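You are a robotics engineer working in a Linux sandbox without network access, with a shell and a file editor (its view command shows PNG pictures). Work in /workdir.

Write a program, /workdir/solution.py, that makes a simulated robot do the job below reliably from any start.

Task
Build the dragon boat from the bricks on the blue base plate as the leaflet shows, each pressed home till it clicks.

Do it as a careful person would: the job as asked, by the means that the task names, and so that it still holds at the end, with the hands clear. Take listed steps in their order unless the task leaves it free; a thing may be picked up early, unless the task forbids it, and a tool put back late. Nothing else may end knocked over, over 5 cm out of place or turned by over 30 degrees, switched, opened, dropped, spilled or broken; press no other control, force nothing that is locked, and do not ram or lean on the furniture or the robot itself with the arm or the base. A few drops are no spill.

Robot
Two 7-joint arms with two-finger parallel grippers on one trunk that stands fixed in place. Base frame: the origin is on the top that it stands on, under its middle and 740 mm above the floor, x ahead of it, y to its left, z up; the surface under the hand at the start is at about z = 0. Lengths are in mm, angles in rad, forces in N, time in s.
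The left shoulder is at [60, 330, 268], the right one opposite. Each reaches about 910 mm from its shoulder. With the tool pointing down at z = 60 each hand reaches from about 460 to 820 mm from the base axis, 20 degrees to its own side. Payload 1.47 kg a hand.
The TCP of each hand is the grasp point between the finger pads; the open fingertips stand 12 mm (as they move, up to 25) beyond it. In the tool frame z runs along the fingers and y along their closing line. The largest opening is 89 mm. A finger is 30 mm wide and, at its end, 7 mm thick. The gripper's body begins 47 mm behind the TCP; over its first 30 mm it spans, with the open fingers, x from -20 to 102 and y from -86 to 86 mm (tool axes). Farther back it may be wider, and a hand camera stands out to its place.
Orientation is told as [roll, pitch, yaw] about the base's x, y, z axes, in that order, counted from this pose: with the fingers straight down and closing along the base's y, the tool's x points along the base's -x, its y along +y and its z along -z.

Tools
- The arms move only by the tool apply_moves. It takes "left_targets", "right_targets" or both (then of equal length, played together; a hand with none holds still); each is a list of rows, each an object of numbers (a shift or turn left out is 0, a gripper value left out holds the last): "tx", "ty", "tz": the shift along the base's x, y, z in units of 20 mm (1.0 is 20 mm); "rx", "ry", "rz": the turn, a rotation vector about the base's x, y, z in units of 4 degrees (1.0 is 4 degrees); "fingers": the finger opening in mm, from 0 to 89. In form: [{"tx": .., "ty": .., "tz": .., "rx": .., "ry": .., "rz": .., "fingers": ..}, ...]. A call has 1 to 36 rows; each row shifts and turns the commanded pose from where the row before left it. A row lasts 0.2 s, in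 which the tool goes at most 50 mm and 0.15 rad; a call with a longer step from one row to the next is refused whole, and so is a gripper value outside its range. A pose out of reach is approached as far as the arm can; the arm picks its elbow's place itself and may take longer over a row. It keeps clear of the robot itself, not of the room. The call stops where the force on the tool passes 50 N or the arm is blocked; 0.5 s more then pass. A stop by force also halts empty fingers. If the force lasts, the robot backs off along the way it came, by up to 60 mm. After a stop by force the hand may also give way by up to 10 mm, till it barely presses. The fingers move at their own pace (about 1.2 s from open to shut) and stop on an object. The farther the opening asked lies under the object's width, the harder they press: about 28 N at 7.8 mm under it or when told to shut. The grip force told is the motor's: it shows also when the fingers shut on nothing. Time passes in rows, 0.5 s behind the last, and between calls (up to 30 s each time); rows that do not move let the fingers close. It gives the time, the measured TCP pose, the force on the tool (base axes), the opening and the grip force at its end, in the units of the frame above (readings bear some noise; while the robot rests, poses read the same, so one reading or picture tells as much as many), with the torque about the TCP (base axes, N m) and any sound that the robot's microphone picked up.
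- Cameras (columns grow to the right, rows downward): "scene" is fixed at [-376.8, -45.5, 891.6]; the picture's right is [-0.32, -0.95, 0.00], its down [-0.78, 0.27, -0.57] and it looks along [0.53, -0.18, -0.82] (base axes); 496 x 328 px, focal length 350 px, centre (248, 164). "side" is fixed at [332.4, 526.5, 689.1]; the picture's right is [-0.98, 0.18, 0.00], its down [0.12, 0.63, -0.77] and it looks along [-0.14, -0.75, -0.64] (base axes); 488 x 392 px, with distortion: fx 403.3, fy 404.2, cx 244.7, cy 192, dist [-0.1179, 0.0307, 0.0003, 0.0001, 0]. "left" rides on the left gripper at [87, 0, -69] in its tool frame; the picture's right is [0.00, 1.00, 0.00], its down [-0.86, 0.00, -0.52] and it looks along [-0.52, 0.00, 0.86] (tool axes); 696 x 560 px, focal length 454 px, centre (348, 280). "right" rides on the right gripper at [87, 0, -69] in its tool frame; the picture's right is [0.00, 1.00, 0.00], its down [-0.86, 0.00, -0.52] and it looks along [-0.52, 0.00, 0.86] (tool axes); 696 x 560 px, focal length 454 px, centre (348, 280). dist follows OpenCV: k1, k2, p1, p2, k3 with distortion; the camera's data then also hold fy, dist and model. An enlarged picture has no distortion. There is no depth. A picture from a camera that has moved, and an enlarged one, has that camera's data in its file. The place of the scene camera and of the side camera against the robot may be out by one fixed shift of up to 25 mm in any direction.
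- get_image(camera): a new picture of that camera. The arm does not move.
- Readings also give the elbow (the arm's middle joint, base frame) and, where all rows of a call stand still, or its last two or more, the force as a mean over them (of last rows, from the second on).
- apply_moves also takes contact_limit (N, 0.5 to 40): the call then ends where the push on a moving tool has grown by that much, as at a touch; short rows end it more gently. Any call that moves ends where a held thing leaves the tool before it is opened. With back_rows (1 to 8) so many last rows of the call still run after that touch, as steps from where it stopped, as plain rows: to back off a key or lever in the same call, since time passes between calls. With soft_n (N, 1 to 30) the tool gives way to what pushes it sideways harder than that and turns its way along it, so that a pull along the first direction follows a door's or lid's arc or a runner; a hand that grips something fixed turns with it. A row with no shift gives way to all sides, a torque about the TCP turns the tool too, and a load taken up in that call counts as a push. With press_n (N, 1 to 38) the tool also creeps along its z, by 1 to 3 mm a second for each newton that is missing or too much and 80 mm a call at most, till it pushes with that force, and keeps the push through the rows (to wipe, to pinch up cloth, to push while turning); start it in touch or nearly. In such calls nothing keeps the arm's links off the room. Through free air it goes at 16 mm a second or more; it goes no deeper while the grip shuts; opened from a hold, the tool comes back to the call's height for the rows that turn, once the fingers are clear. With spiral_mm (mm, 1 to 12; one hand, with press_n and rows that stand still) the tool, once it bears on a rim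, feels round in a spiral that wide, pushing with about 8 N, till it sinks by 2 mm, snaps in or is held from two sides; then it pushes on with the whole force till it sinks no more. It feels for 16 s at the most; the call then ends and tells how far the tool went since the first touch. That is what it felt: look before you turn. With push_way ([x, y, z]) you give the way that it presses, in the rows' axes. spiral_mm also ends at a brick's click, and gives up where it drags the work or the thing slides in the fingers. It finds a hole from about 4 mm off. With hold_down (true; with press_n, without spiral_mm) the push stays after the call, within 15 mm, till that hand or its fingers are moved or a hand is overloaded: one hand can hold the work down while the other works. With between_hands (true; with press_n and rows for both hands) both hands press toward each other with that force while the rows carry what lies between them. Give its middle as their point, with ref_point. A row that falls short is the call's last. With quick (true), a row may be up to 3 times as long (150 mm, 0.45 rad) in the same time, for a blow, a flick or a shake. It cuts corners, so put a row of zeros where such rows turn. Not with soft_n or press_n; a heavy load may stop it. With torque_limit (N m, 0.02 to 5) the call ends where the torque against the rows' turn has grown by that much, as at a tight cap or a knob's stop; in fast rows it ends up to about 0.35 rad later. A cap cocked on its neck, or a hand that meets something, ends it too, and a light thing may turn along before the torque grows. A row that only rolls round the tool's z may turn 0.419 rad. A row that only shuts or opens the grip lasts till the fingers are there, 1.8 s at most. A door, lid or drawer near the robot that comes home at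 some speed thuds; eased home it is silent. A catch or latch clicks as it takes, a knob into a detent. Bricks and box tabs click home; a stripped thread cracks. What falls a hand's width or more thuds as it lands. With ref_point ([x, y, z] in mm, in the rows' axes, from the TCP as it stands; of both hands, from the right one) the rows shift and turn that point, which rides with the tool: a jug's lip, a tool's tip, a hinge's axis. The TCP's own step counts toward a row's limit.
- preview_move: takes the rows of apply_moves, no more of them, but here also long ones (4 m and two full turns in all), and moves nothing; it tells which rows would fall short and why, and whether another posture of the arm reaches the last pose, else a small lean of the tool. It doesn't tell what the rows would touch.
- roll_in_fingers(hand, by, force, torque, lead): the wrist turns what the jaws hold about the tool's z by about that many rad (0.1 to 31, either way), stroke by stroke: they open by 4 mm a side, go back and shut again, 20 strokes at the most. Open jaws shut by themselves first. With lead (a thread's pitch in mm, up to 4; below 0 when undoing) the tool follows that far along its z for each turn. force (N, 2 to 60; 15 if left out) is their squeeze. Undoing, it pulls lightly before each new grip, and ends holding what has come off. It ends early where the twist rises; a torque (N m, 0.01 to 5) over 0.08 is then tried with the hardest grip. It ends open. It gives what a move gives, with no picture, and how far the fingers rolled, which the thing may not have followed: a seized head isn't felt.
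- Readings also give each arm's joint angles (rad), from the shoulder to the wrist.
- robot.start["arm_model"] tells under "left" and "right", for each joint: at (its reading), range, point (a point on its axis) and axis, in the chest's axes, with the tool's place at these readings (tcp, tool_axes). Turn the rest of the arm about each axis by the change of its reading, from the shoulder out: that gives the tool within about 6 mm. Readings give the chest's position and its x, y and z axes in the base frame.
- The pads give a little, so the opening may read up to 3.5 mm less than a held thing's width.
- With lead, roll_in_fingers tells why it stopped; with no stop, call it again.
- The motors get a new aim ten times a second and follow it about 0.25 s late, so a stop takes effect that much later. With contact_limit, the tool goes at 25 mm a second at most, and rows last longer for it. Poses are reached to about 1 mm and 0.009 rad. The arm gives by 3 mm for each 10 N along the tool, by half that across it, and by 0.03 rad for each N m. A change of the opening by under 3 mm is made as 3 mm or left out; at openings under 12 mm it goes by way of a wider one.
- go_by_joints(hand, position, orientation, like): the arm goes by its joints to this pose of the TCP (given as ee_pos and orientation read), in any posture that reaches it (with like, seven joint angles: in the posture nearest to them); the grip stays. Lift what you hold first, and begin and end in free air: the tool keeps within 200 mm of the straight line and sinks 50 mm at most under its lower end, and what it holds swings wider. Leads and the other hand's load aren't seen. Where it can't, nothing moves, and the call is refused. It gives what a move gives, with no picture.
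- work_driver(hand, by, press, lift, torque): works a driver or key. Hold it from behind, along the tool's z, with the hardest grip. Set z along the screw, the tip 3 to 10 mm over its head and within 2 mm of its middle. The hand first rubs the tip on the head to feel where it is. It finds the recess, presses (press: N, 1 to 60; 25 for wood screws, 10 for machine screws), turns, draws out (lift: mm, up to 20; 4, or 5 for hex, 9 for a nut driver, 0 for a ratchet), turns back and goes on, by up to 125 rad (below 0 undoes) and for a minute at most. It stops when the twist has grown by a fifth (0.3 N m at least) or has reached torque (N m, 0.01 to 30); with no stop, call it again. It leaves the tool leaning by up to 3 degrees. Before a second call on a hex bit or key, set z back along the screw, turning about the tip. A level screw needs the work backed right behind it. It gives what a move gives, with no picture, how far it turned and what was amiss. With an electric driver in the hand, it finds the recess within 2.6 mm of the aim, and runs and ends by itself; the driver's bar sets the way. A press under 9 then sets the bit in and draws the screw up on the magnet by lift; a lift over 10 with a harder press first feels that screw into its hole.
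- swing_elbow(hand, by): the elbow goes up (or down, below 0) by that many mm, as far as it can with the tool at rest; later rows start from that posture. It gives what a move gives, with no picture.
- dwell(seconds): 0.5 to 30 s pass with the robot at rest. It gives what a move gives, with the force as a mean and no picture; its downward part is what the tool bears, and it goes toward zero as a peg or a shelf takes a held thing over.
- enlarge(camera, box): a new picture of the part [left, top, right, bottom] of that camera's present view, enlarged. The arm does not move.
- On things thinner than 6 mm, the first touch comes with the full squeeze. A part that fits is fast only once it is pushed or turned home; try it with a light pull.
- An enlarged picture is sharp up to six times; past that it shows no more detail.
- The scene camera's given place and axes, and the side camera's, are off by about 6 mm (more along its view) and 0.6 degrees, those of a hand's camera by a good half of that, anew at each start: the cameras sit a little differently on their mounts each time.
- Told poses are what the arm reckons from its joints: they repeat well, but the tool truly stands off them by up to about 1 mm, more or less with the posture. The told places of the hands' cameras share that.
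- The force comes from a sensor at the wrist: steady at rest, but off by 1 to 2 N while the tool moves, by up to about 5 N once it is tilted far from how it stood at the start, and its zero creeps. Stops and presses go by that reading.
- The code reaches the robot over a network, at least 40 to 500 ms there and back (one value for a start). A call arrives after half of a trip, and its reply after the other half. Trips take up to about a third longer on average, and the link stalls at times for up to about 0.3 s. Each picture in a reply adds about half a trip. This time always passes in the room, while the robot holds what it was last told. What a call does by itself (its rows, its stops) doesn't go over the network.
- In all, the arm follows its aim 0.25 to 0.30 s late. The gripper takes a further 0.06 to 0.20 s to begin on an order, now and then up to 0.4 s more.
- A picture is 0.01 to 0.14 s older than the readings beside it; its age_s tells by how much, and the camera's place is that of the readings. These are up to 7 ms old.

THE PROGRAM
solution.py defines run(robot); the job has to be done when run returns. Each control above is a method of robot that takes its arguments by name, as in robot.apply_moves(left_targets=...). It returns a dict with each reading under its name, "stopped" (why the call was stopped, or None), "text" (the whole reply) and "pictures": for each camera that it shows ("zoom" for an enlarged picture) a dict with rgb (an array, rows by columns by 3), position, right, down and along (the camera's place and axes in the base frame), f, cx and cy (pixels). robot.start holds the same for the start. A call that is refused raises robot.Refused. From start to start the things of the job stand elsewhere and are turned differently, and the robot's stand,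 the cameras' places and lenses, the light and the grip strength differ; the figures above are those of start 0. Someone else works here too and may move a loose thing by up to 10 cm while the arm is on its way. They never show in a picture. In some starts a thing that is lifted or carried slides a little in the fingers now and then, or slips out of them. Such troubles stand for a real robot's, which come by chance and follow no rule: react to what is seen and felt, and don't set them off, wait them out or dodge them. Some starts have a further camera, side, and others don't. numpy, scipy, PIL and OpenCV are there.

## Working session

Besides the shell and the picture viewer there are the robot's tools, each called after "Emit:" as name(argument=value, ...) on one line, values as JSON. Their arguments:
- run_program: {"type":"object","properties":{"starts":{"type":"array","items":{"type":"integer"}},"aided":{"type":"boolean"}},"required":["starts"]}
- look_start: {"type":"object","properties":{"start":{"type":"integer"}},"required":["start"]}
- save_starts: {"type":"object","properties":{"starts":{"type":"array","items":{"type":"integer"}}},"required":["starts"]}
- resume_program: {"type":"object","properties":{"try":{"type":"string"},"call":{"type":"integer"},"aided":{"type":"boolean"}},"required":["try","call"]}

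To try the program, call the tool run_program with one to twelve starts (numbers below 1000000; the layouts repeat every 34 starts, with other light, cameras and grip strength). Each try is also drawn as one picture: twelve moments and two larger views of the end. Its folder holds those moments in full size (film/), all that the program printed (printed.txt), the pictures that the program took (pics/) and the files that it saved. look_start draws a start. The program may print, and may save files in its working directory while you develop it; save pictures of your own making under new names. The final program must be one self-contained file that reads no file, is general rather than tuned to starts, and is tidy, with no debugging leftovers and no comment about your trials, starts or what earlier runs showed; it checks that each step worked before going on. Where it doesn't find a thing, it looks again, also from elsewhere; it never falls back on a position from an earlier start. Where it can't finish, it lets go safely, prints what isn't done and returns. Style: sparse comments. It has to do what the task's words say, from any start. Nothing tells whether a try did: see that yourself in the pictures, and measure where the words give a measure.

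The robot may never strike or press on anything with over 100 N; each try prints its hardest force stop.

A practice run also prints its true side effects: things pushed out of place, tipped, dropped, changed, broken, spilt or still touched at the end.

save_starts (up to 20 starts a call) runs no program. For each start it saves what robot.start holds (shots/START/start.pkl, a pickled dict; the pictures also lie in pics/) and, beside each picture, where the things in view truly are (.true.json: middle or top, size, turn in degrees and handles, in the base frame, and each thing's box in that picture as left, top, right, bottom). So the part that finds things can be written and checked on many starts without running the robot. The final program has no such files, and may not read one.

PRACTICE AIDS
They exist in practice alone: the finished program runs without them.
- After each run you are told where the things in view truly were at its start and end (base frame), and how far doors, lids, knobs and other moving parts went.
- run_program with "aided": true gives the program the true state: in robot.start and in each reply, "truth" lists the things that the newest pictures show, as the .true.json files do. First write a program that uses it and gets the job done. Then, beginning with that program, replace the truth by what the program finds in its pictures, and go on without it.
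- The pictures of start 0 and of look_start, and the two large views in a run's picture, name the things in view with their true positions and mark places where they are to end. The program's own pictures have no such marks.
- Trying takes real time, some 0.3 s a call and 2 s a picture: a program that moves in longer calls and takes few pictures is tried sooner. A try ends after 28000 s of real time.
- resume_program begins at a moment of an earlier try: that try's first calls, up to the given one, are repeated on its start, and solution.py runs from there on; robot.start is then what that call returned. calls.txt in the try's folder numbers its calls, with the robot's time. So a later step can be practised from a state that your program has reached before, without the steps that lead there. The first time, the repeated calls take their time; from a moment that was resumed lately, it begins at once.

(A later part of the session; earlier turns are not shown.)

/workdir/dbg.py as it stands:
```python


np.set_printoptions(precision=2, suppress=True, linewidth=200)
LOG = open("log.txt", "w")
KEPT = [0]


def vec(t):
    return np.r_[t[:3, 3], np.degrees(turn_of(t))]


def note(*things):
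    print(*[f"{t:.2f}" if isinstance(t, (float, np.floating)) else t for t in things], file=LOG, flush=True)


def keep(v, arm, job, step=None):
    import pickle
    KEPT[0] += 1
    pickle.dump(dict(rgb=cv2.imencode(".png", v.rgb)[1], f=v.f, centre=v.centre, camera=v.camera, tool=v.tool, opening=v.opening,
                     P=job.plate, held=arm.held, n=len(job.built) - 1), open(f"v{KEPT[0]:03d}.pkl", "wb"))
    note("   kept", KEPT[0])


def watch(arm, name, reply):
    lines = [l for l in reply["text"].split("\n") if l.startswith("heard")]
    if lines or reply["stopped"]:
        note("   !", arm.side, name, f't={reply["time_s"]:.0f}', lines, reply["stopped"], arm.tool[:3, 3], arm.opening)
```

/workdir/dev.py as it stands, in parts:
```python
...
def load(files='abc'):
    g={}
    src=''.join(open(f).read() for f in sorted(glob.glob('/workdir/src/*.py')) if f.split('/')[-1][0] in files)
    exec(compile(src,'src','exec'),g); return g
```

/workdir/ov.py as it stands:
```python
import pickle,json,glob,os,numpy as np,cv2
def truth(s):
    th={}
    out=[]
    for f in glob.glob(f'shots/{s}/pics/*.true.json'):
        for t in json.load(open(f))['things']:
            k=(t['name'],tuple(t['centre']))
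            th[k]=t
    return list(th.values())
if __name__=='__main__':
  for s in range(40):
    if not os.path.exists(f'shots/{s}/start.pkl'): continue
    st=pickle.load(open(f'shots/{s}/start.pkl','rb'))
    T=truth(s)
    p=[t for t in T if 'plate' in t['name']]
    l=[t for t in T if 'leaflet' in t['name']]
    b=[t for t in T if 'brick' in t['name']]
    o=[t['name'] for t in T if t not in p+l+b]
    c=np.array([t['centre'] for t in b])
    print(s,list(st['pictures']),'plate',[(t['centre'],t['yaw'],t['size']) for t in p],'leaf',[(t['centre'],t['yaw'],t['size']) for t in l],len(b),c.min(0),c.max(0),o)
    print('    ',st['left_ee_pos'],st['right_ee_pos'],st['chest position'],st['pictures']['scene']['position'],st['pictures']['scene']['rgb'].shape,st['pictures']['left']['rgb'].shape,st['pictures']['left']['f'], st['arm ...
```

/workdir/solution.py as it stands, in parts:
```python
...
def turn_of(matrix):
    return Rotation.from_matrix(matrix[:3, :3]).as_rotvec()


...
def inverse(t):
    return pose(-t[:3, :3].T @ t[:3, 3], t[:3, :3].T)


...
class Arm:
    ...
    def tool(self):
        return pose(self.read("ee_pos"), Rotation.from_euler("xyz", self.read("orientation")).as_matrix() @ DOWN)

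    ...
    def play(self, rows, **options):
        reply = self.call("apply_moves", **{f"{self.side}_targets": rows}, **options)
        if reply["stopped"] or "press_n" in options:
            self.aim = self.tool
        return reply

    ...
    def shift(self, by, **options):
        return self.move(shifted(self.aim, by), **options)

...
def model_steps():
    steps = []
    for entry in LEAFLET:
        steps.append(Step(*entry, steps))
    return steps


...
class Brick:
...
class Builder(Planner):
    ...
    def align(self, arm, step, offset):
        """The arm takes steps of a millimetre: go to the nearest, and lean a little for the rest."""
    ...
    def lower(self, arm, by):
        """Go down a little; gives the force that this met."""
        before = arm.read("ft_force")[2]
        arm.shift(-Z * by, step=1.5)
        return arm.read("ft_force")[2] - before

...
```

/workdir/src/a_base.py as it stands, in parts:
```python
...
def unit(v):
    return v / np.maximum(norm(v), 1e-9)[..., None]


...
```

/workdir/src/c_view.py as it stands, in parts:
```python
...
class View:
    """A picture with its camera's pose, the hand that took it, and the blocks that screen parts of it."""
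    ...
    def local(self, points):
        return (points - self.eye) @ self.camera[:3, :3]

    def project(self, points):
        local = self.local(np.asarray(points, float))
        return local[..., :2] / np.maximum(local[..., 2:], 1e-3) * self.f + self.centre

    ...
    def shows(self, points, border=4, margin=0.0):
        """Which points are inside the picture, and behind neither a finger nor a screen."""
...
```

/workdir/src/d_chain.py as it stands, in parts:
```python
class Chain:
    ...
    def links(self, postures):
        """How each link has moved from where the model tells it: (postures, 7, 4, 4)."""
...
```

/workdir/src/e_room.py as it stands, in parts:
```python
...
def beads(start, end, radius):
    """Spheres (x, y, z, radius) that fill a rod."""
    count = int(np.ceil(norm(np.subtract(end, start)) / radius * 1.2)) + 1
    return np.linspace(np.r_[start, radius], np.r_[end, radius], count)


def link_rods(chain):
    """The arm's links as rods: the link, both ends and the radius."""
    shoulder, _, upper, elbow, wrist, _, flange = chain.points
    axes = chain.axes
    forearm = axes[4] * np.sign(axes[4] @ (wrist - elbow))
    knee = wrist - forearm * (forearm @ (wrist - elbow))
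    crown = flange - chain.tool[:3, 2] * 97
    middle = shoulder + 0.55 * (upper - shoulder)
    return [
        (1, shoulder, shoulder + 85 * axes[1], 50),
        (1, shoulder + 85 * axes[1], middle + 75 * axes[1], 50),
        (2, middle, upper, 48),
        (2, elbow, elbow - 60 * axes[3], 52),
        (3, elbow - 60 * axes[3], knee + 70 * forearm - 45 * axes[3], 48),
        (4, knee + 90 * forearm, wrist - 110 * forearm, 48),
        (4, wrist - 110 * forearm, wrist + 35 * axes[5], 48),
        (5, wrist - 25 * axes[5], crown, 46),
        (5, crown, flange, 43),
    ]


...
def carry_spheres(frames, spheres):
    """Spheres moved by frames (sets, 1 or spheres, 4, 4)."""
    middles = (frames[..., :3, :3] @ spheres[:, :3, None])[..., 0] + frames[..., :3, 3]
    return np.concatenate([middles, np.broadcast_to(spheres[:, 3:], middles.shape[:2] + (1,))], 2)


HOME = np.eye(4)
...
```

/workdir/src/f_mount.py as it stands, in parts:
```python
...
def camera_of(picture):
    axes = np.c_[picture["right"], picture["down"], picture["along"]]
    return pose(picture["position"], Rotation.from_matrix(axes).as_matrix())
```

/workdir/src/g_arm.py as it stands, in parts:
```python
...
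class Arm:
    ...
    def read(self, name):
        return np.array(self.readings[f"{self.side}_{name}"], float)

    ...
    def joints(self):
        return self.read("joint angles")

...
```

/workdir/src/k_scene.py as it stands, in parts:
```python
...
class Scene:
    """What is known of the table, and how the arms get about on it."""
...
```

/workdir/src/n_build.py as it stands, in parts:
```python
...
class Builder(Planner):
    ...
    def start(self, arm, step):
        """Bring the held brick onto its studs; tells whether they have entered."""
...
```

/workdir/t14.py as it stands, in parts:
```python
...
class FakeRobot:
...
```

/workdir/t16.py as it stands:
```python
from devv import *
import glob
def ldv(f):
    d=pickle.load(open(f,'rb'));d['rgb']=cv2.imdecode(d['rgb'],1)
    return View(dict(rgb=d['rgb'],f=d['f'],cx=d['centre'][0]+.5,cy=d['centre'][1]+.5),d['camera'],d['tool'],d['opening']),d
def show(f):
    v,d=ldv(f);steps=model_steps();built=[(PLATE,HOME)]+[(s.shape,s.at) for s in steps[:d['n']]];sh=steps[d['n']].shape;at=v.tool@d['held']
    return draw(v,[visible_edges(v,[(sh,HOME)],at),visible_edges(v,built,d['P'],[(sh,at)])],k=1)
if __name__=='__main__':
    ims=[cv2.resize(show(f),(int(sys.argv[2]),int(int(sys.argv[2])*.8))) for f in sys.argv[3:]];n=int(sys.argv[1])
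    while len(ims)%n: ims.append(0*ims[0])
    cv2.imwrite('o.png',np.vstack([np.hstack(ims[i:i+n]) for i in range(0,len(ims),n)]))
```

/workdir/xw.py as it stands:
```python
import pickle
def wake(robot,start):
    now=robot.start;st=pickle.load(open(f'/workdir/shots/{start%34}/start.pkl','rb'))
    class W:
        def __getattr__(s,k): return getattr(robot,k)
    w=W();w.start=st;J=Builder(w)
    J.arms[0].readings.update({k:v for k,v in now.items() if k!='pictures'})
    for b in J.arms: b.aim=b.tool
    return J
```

View /workdir/o.png

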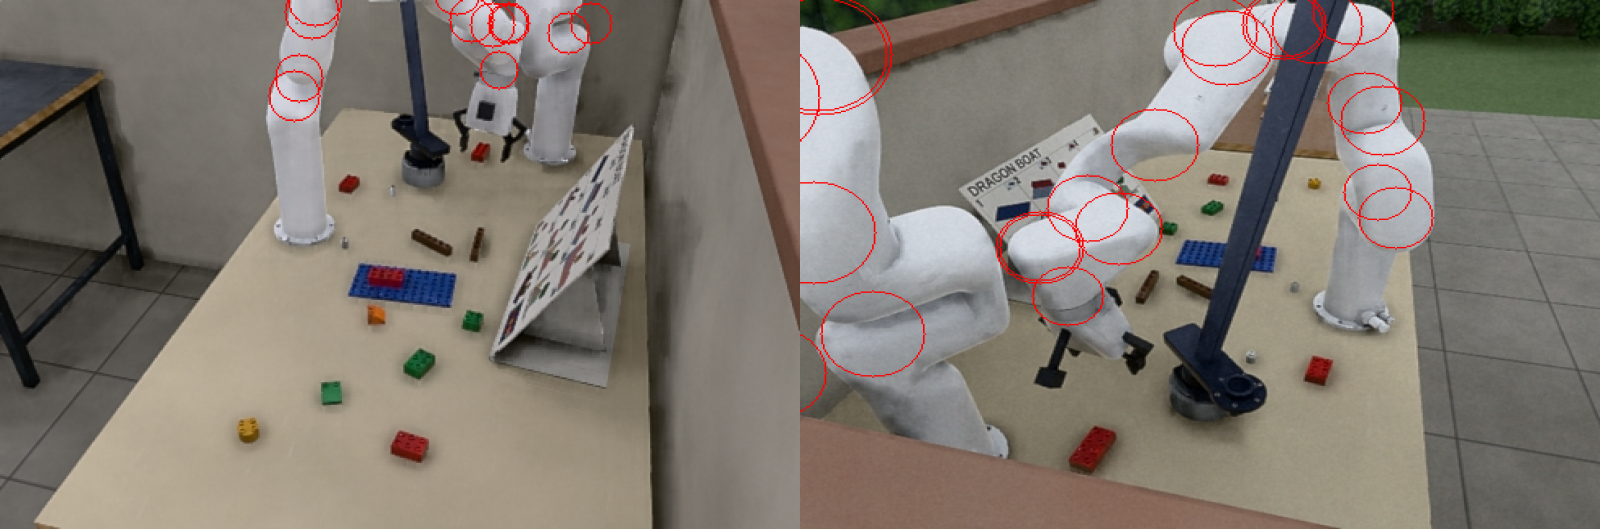

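```bash
cd /workdir && python - <<'E'
def sub(f,a,b,n=1):
    s=open(f).read();assert s.count(a)>=1,(f,a);open(f,'w').write(s.replace(a,b) if n==0 else s.replace(a,b,n))
sub('/workdir/src/e_room.py','''        (1, shoulder, shoulder + 85 * axes[1], 50),
        (1, shoulder + 85 * axes[1], middle + 75 * axes[1], 50),
''','''        (1, shoulder, shoulder - 85 * axes[1], 50),
        (1, shoulder - 85 * axes[1], middle - 75 * axes[1], 50),
''')
E
cat > t21.py <<'E'
from t14 import *
def over(s,cam,W=640):
    st=pickle.load(open(f'shots/{s}/start.pkl','rb'));J=Scene(FakeRobot(st))
    if cam not in st['pictures']: return None
    p=st['pictures'][cam];v=View(p,camera_of(p),np.eye(4),0);k=W/p['rgb'].shape[1]
    im=cv2.resize(p['rgb'][...,::-1],None,fx=k,fy=k,interpolation=cv2.INTER_CUBIC)
    for a,col in zip(J.arms,[(0,0,255),(255,0,0)]):
        l=a.chain.links(a.joints[None]);sp=carry_spheres(l[:,a.riders],a.spheres)[0];m=np.zeros(im.shape[:2],np.uint8)
        sp=np.r_[sp,beads(a.chain.shoulder*[1,1,0]+Z*50,a.chain.shoulder,50)]
        dirs=unit(np.random.default_rng(0).normal(size=(150,3)))
        for c in sp:
            pts=c[:3]+dirs*c[3]
            if v.local(pts)[:,2].min()>30: cv2.fillConvexPoly(m,cv2.convexHull((v.project(pts)*k).clip(-3000,3000).astype(np.int32)),255)
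        cv2.drawContours(im,cv2.findContours(m,cv2.RETR_LIST,cv2.CHAIN_APPROX_NONE)[0],-1,col,1)
    return im,(v.shows(np.concatenate([a.chain.points[:1] for a in J.arms]+[[st['left_elbow'],st['right_elbow']]]))).sum()
R=[(over(s,c),s,c) for s in range(40) if s!=25 for c in ('scene','side')]
R=sorted([r for r in R if r[0]],key=lambda r:-r[0][1])[int(sys.argv[1]):][:6];print([r[1:] for r in R])
ims=[cv2.resize(r[0][0],(640,460)) for r in R]
cv2.imwrite('o.png',np.vstack([np.hstack(ims[:3]),np.hstack(ims[3:])]))
E
python t21.py 0
```

```text
[(3, 'side'), (7, 'scene'), (9, 'side'), (14, 'scene'), (15, 'side'), (18, 'side')]
```

View /workdir/o.png

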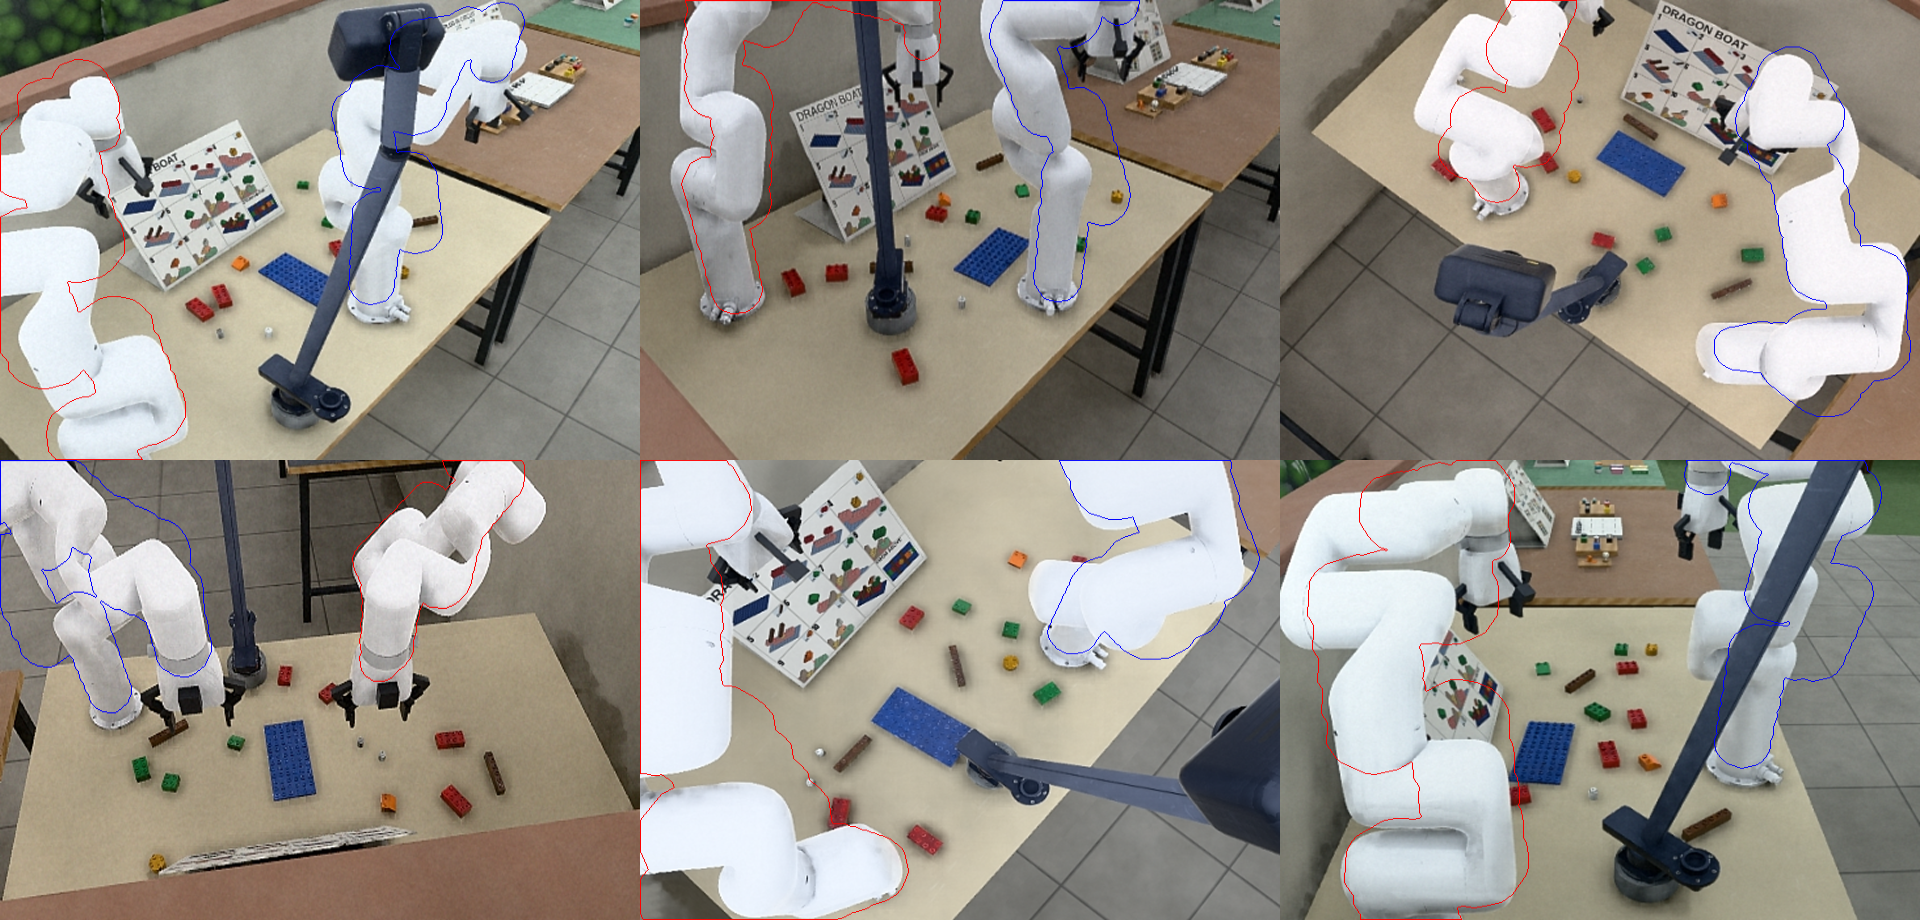

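```bash
cd /workdir && python - <<'E'
def sub(f,a,b,n=1):
    s=open(f).read();assert s.count(a)>=1,(f,a);open(f,'w').write(s.replace(a,b) if n==0 else s.replace(a,b,n))
sub('/workdir/src/e_room.py','''        (1, shoulder, shoulder - 85 * axes[1], 50),
        (1, shoulder - 85 * axes[1], middle - 75 * axes[1], 50),
''','''        (1, shoulder, shoulder + 85 * axes[1], 50),
        (1, shoulder + 85 * axes[1], middle + 75 * axes[1], 50),
''')
sub('/workdir/src/e_room.py','''    axes = chain.axes
''','''    axes = chain.axes * -np.sign(shoulder[1])
''')
sub('/workdir/src/e_room.py','''"""The arm's links as rods: the link, both ends and the radius."""''','''"""The arm's links as rods: the link, both ends and the radius. The two arms are mirror images."""''')
E
python t21.py 0
```

```text
[(3, 'side'), (7, 'scene'), (9, 'side'), (14, 'scene'), (15, 'side'), (18, 'side')]
```

View /workdir/o.png

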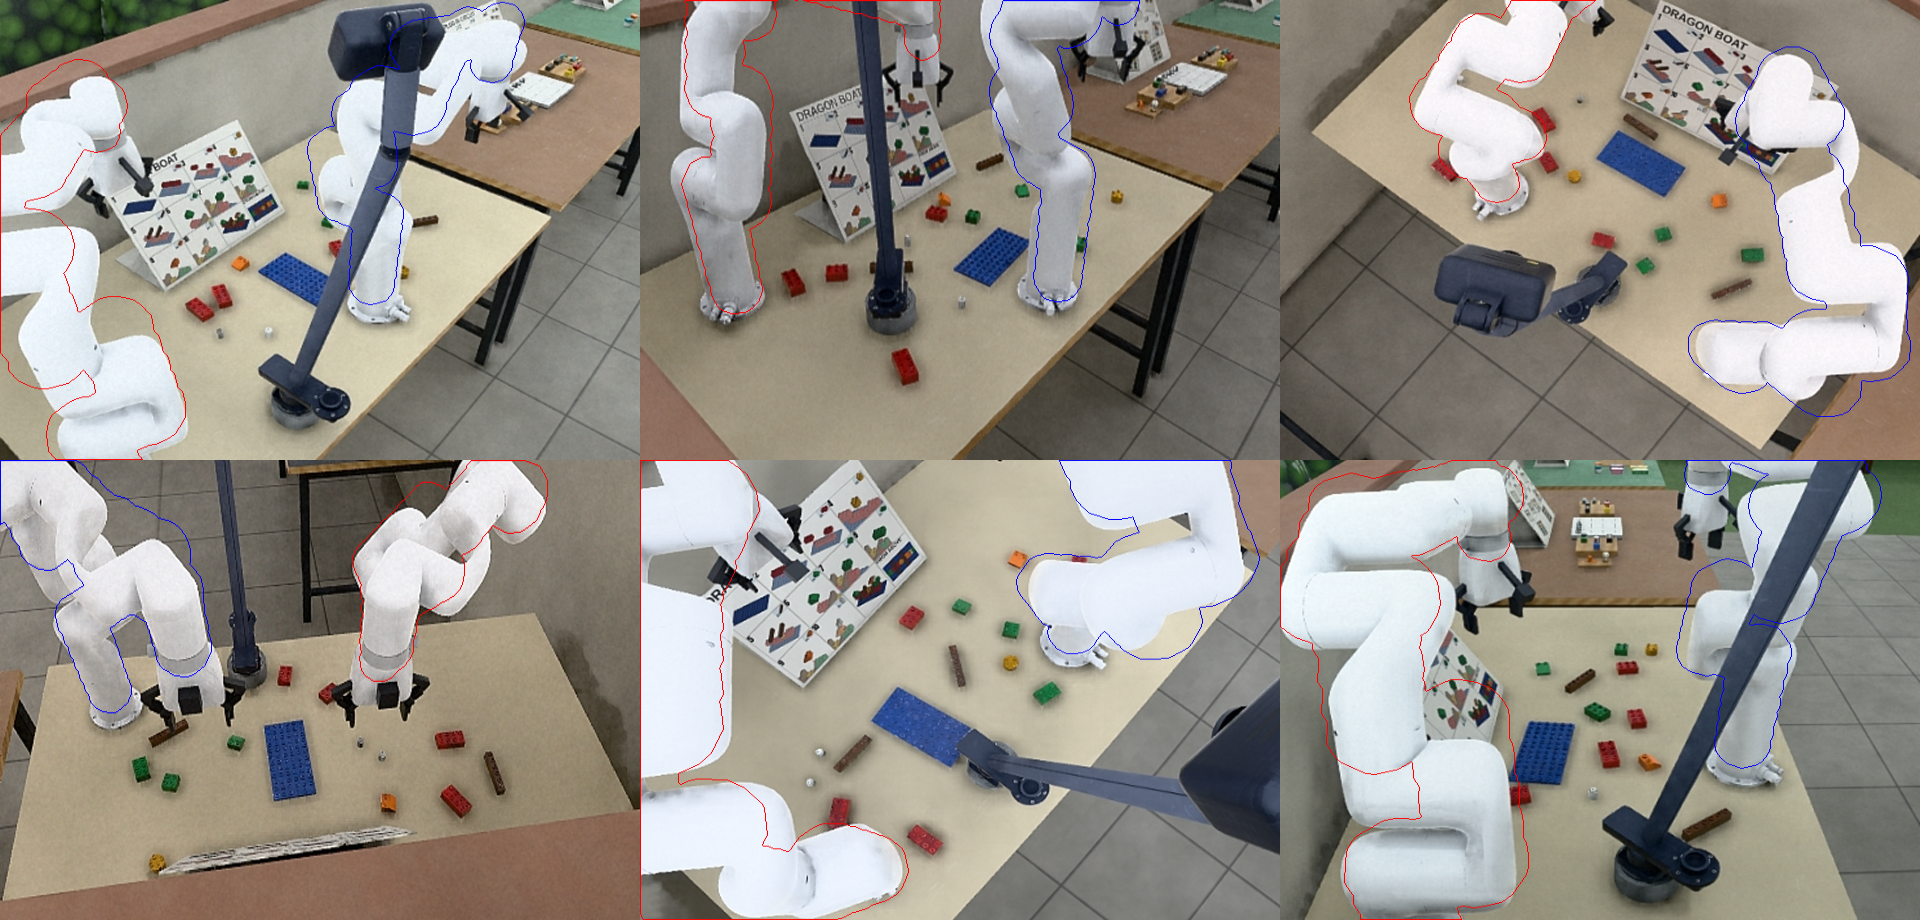

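```bash
cd /workdir && python t21.py 6
```

```text
[(24, 'side'), (34, 'side'), (36, 'side'), (37, 'side'), (0, 'side'), (1, 'scene')]
```

View /workdir/o.png

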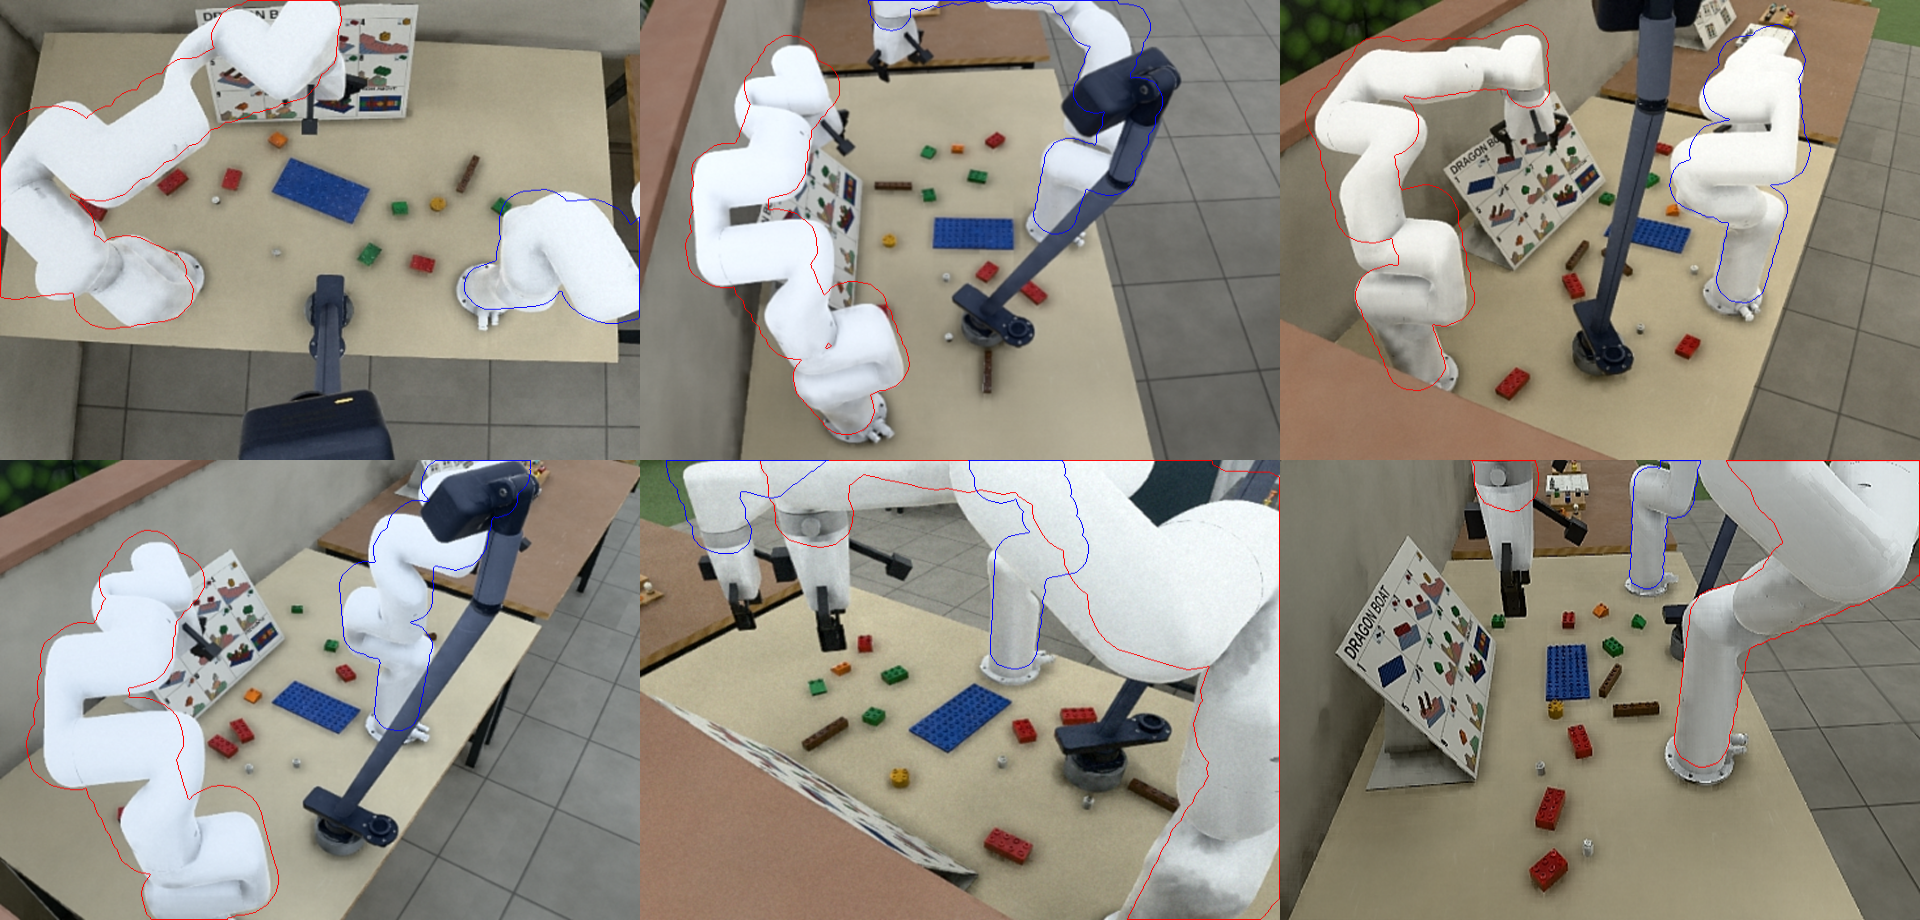

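```bash
cd /workdir && python - <<'E'
def sub(f,a,b,n=1):
    s=open(f).read();assert s.count(a)>=1,(f,a);open(f,'w').write(s.replace(a,b) if n==0 else s.replace(a,b,n))
sub('/workdir/src/e_room.py','''        (4, knee + 90 * forearm, wrist - 110 * forearm, 48),
        (4, wrist - 110 * forearm, wrist + 35 * axes[5], 48),
        (5, wrist - 25 * axes[5], crown, 46),
''','''        (4, knee + 55 * forearm, wrist - 110 * forearm, 50),
        (4, wrist - 110 * forearm - 12 * axes[5], wrist - 38 * axes[5], 48),
        (5, wrist + 15 * axes[5], crown, 46),
''')
sub('/workdir/src/e_room.py','middle = shoulder + 0.55 * (upper - shoulder)','middle = shoulder + 0.45 * (upper - shoulder)')
E
cat >> xw.py <<'E'
def holding(J,a,vfile):
    d=pickle.load(open(vfile,'rb'));a.mount=inverse(d['tool'])@d['camera'];a.held=d['held'];J.plate=d['P'];steps=model_steps()
    J.built+=[(s.shape,s.at) for s in steps[:d['n']]];step=steps[d['n']];a.load=Brick(step.name,HOME);a.width=a.opening
    return step
E
cat > e11.py <<'E'
def run(robot):
    J=wake(robot,3);L,R=J.arms;step=holding(J,L,'/workdir/runs/026_start3/v002.pkl')
    mv=L.move
    def move(*g,**k):
        r=mv(*g,**k);note('      off',L.tool[:3,3]-L.aim[:3,3],np.degrees(turn_of(L.tool@inverse(L.aim))),L.read('ft_force'));return r
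    L.move=move
    for k in range(4):
        J.align(L,step,np.array([0,1.5,5.5]));J.lower(L,3.4);L.shift(Z*3.4)
    L.move=mv
    J.start(L,step)
    for f,o in ((15,dict(soft_n=1)),(1.5,dict(soft_n=1)),(15,{}),(1.5,{}),(26,dict(soft_n=1)),(1.5,dict(soft_n=1)),(1,{})):
        try: r=L.play([{}]*6,press_n=f,push_way=[0,0,-1],**o)
        except Trouble as e: note(e);continue
        note(f,o,L.read('ft_force'),vec(L.tool))
    L.play([{'tz':.25},{}]);note(L.read('ft_force'),vec(L.tool))
E
cat src/*.py dbg.py xw.py e11.py > solution.py
```

```text
(no output)
```

Emit:
resume_program(try="026_start3", call=61)

```text
start 3: the program ran to its end; ended at 139 s after 44 calls; force stops 0; side effects: boat is still touched; picture: runs/031_start3/film.png
truly, at the start (base frame, mm): blue base plate middle [248.0, -290.0, 5.0], turned 179.0 degrees; red two-by-four brick middle [340.0, -124.0, 12.0], turned 153.0 degrees; red two-by-four brick middle [345.0, -61.0, 12.0], turned -5.0 degrees; red two-by-three brick middle [249.0, -430.0, 12.0], turned -28.0 degrees; red two-by-three brick middle [382.0, 195.0, 12.0], turned -137.0 degrees; yellow round brick middle [74.0, -455.0, 12.0], turned -110.0 degrees; brown one-by-six brick middle [156.0, -658.0, 12.0], turned -125.0 degrees; brown one-by-six brick middle [212.0, 181.0, 12.0], turned -13.0 degrees; green two-by-two sloped brick middle [516.0, -604.0, 12.0], turned -58.0 degrees; green two-by-two brick middle [340.0, -506.0, 12.0], turned 105.0 degrees; green two-by-three brick middle [262.0, -650.0, 12.0], turned -91.0 degrees; orange two-by-two sloped brick middle [393.0, -234.0, 12.0], turned 87.0 degrees; white round brick middle [179.0, -108.0, 12.0], turned 71.0 degrees; white round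 brick middle [255.0, -38.0, 12.0], turned -61.0 degrees; leaflet middle [558.0, -260.0, 133.0], turned -89.0 degrees
truly, at the end (base frame, mm): blue base plate middle [249.0, -285.0, 10.0], turned 179.0 degrees; red two-by-four brick middle [218.0, -285.0, 24.0], turned 179.0 degrees; red two-by-four brick middle [345.0, -61.0, 12.0], turned -5.0 degrees; red two-by-three brick middle [249.0, -430.0, 12.0], turned -28.0 degrees; red two-by-three brick middle [382.0, 195.0, 12.0], turned -137.0 degrees; yellow round brick middle [74.0, -455.0, 12.0], turned -110.0 degrees; brown one-by-six brick middle [156.0, -658.0, 12.0], turned -125.0 degrees; brown one-by-six brick middle [212.0, 181.0, 12.0], turned -13.0 degrees; green two-by-two sloped brick middle [516.0, -604.0, 12.0], turned -58.0 degrees; green two-by-two brick middle [340.0, -506.0, 12.0], turned 105.0 degrees; green two-by-three brick middle [262.0, -650.0, 12.0], turned -91.0 degrees; orange two-by-two sloped brick middle [393.0, -234.0, 12.0], turned 87.0 degrees; white round brick middle [179.0, -108.0, 12.0], turned 71.0 degrees; white round brick middle [255.0, -38.0, 12.0], turned -61.0 degrees; leaflet middle [558.0, -260.0, 133.0], turned -89.0 degrees
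```

```bash
cd /workdir && grep -v -e kept -e ^load runs/031*/log.txt | tr -s ' '
```

```text
 off [0.01 0.55 0.59] [ 0.25 -0.25 0.07] [-0.3 0.1 -0.3]
 off [0.7 0.4 0.8] [ 0.16 -0.15 -0.02] [-0.3 0.2 -0.4]
 off [0.7 0.5 0.7] [ 0.11 -0.2 0.04] [-0.1 0.2 -0.4]
 off [0.6 0.4 0.7] [ 0.08 -0.36 0.05] [-0.1 0.2 -0.6]
 off [0.6 0.4 0.7] [ 0.08 -0.36 0.05] [ 0.1 0.4 -0.4]
 off [0.5 0.2 1.2] [ 0.08 -0.36 -0.07] [-0.4 0.9 1.5]
 off [0.5 0.6 0.6] [ 0.08 -0.36 0.05] [-0.4 0.2 -0.5]
 off [ 0.61 1.05 -0.11] [ 0.09 -0.19 0.04] [-0.3 0.3 -0.3]
 off [-0.1 -0.1 0.3] [ 0.13 -0.23 0.04] [-0.3 0.2 -0.6]
 off [ 0. -0.1 0.3] [ 0.13 -0.28 0.04] [-0.4 0. -0.5]
 off [ 0. -0.1 0.3] [ 0.08 -0.35 0.05] [-0.2 0. -0.5]
 off [ 0. -0.1 0.3] [ 0.08 -0.35 0.05] [-0.1 0.1 -0.4]
 off [0.2 0.3 1.6] [ 0.08 -0.35 -0.07] [-0.4 0.8 1.5]
 off [0.3 0.3 1.3] [ 0.08 -0.3 0.04] [ 0.3 0.3 -0.9]
 off [0.91 0.85 1.69] [-0.03 -0.19 0.06] [-0.4 0.3 -1. ]
 off [0.1 0.4 1.2] [ 0.24 -0.21 -0.04] [ 0.1 0.1 -1.1]
 off [0.2 0.6 1.6] [ 0.02 -0.31 0.05] [ 0. -0.1 -0.8]
 off [0.2 0.5 1.5] [ 0.01 -0.33 0.05] [-0.1 0.2 -0.8]
 off [0.2 0.5 1.5] [ 0.01 -0.33 0.05] [-0.1 0.3 -0.8]
 off [0.1 0.3 1.8] [ 0.01 -0.33 0.05] [-0.3 0.3 -1. ]
 off [-0.2 0.4 1.1] [ 0.01 -0.33 0.05] [-0.2 0.1 -1. ]
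 off [0.51 0.85 0.99] [ 0.09 -0.02 -0.02] [-0.4 0.1 -1. ]
 off [0.8 0.4 1.1] [ 0.17 -0.04 0.04] [-0.1 0. -0.7]
 off [0.4 0.5 1.8] [-0.02 -0.36 0.05] [-0.1 0.3 -0.8]
 off [0.4 0.5 1.8] [ 0.02 -0.31 0.05] [-0.1 0.2 -0.8]
 off [0.4 0.5 1.8] [ 0.02 -0.31 0.05] [ 0. 0.1 -0.8]
 off [0.5 0.3 1.2] [ 0.14 -0.32 0.02] [ 0. 0.1 -0.8]
 off [0.4 0.6 1.8] [ 0.02 -0.31 0.05] [-0.2 0.4 -0.8]
 error [-0.13 -0.02 3.44 -0.9 0.43 -0.05] 0.91
touch 0.50 drift [ 0.15 -0.13 -0. ]
 error [-0.16 -0.01 3.43 -0.87 0.44 -0.03] 0.92
STARTED at 0
15 {'soft_n': 1} [-0.7 2.1 14.3] [ 232.6 -291.1 43. 177.86 -1.98 -19.67]
1.50 {'soft_n': 1} [-0.6 -0.7 2.8] [ 232.3 -287.4 43. 178.03 -2.01 -19.68]
15 {} [-0.4 3.4 13.9] [ 232.8 -288.8 42.8 177.85 -1.98 -19.85]
1.50 {} [-0.1 0.7 1. ] [ 232.1 -286.8 42.8 178.07 -1.84 -19.77]
26 {'soft_n': 1} [-0.3 0.7 22.2] [ 232.9 -290.5 41.1 177.87 -2.07 -19.67]
1.50 {'soft_n': 1} [ 0. -0.8 1.8] [ 231.5 -285.6 40.9 178.53 -1.93 -19.73]
1 {} [-0.3 0.2 -0.1] [ 231.5 -285. 41. 178.4 -1.91 -19.9 ]
[ 0.2 0.4 -1.1] [ 231.3 -284.7 45.8 178.4 -1.91 -19.9 ]
```

```bash
cd /workdir && grep -v -e ^load runs/026_start3/log.txt | cut -c1-160 | tail -24 | tr -s ' '; python t16.py 3 500 $(ls runs/026_start3/v*.pkl | tail -3)
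```

```text
 kept 82
 error [-3.21 -1.11 11.46 2.64 5.94 1.28] 0.61
 kept 83
touch 7.20 drift [-0.11 0.31 -0. ]
LOAD [-1.74 0.79 -1.43 0.36 0.02 -0.24] 0.37 31.70
 kept 84
 error [-1.69 -1.5 11.93 1.84 -0.06 0.14] 0.69
 kept 85
LOAD [-0.98 0.02 2.25 0.78 -0.05 -0.52] 0.31 31.70
 kept 86
 error [-2.78 0.49 6.67 1.89 -0.76 1.17] 0.67
 kept 87
touch 4.90 drift [ 0.29 0.11 -0. ]
LOAD [-4.78 0.09 4.39 0.08 -0.13 -0.11] 0.39 31.70
 kept 88
 error [-9.08 0.48 5.49 1.8 0.77 1.31] 0.63
 kept 89
LOAD [ 0.88 -0.9 -0.43 0.07 0.15 -0.04] 0.42 31.70
 kept 90
 error [ 3.09 -1.92 10.46 0.76 0.77 -0.17] 0.15
 kept 91
TROUBLE the model is not where it was
lookout right [-0. -0.69 0. 1.7 0. 1.99 0. ] 569
FOUND {'name': 'red two-by-three brick', 'centre': [217.0, -331.0, 471.0], 'size': [48.0, 32.0, 23.0], 'yaw': -179.0, 'tilt': 39, 'foot_top_z': [446.0, 495.0]}
```

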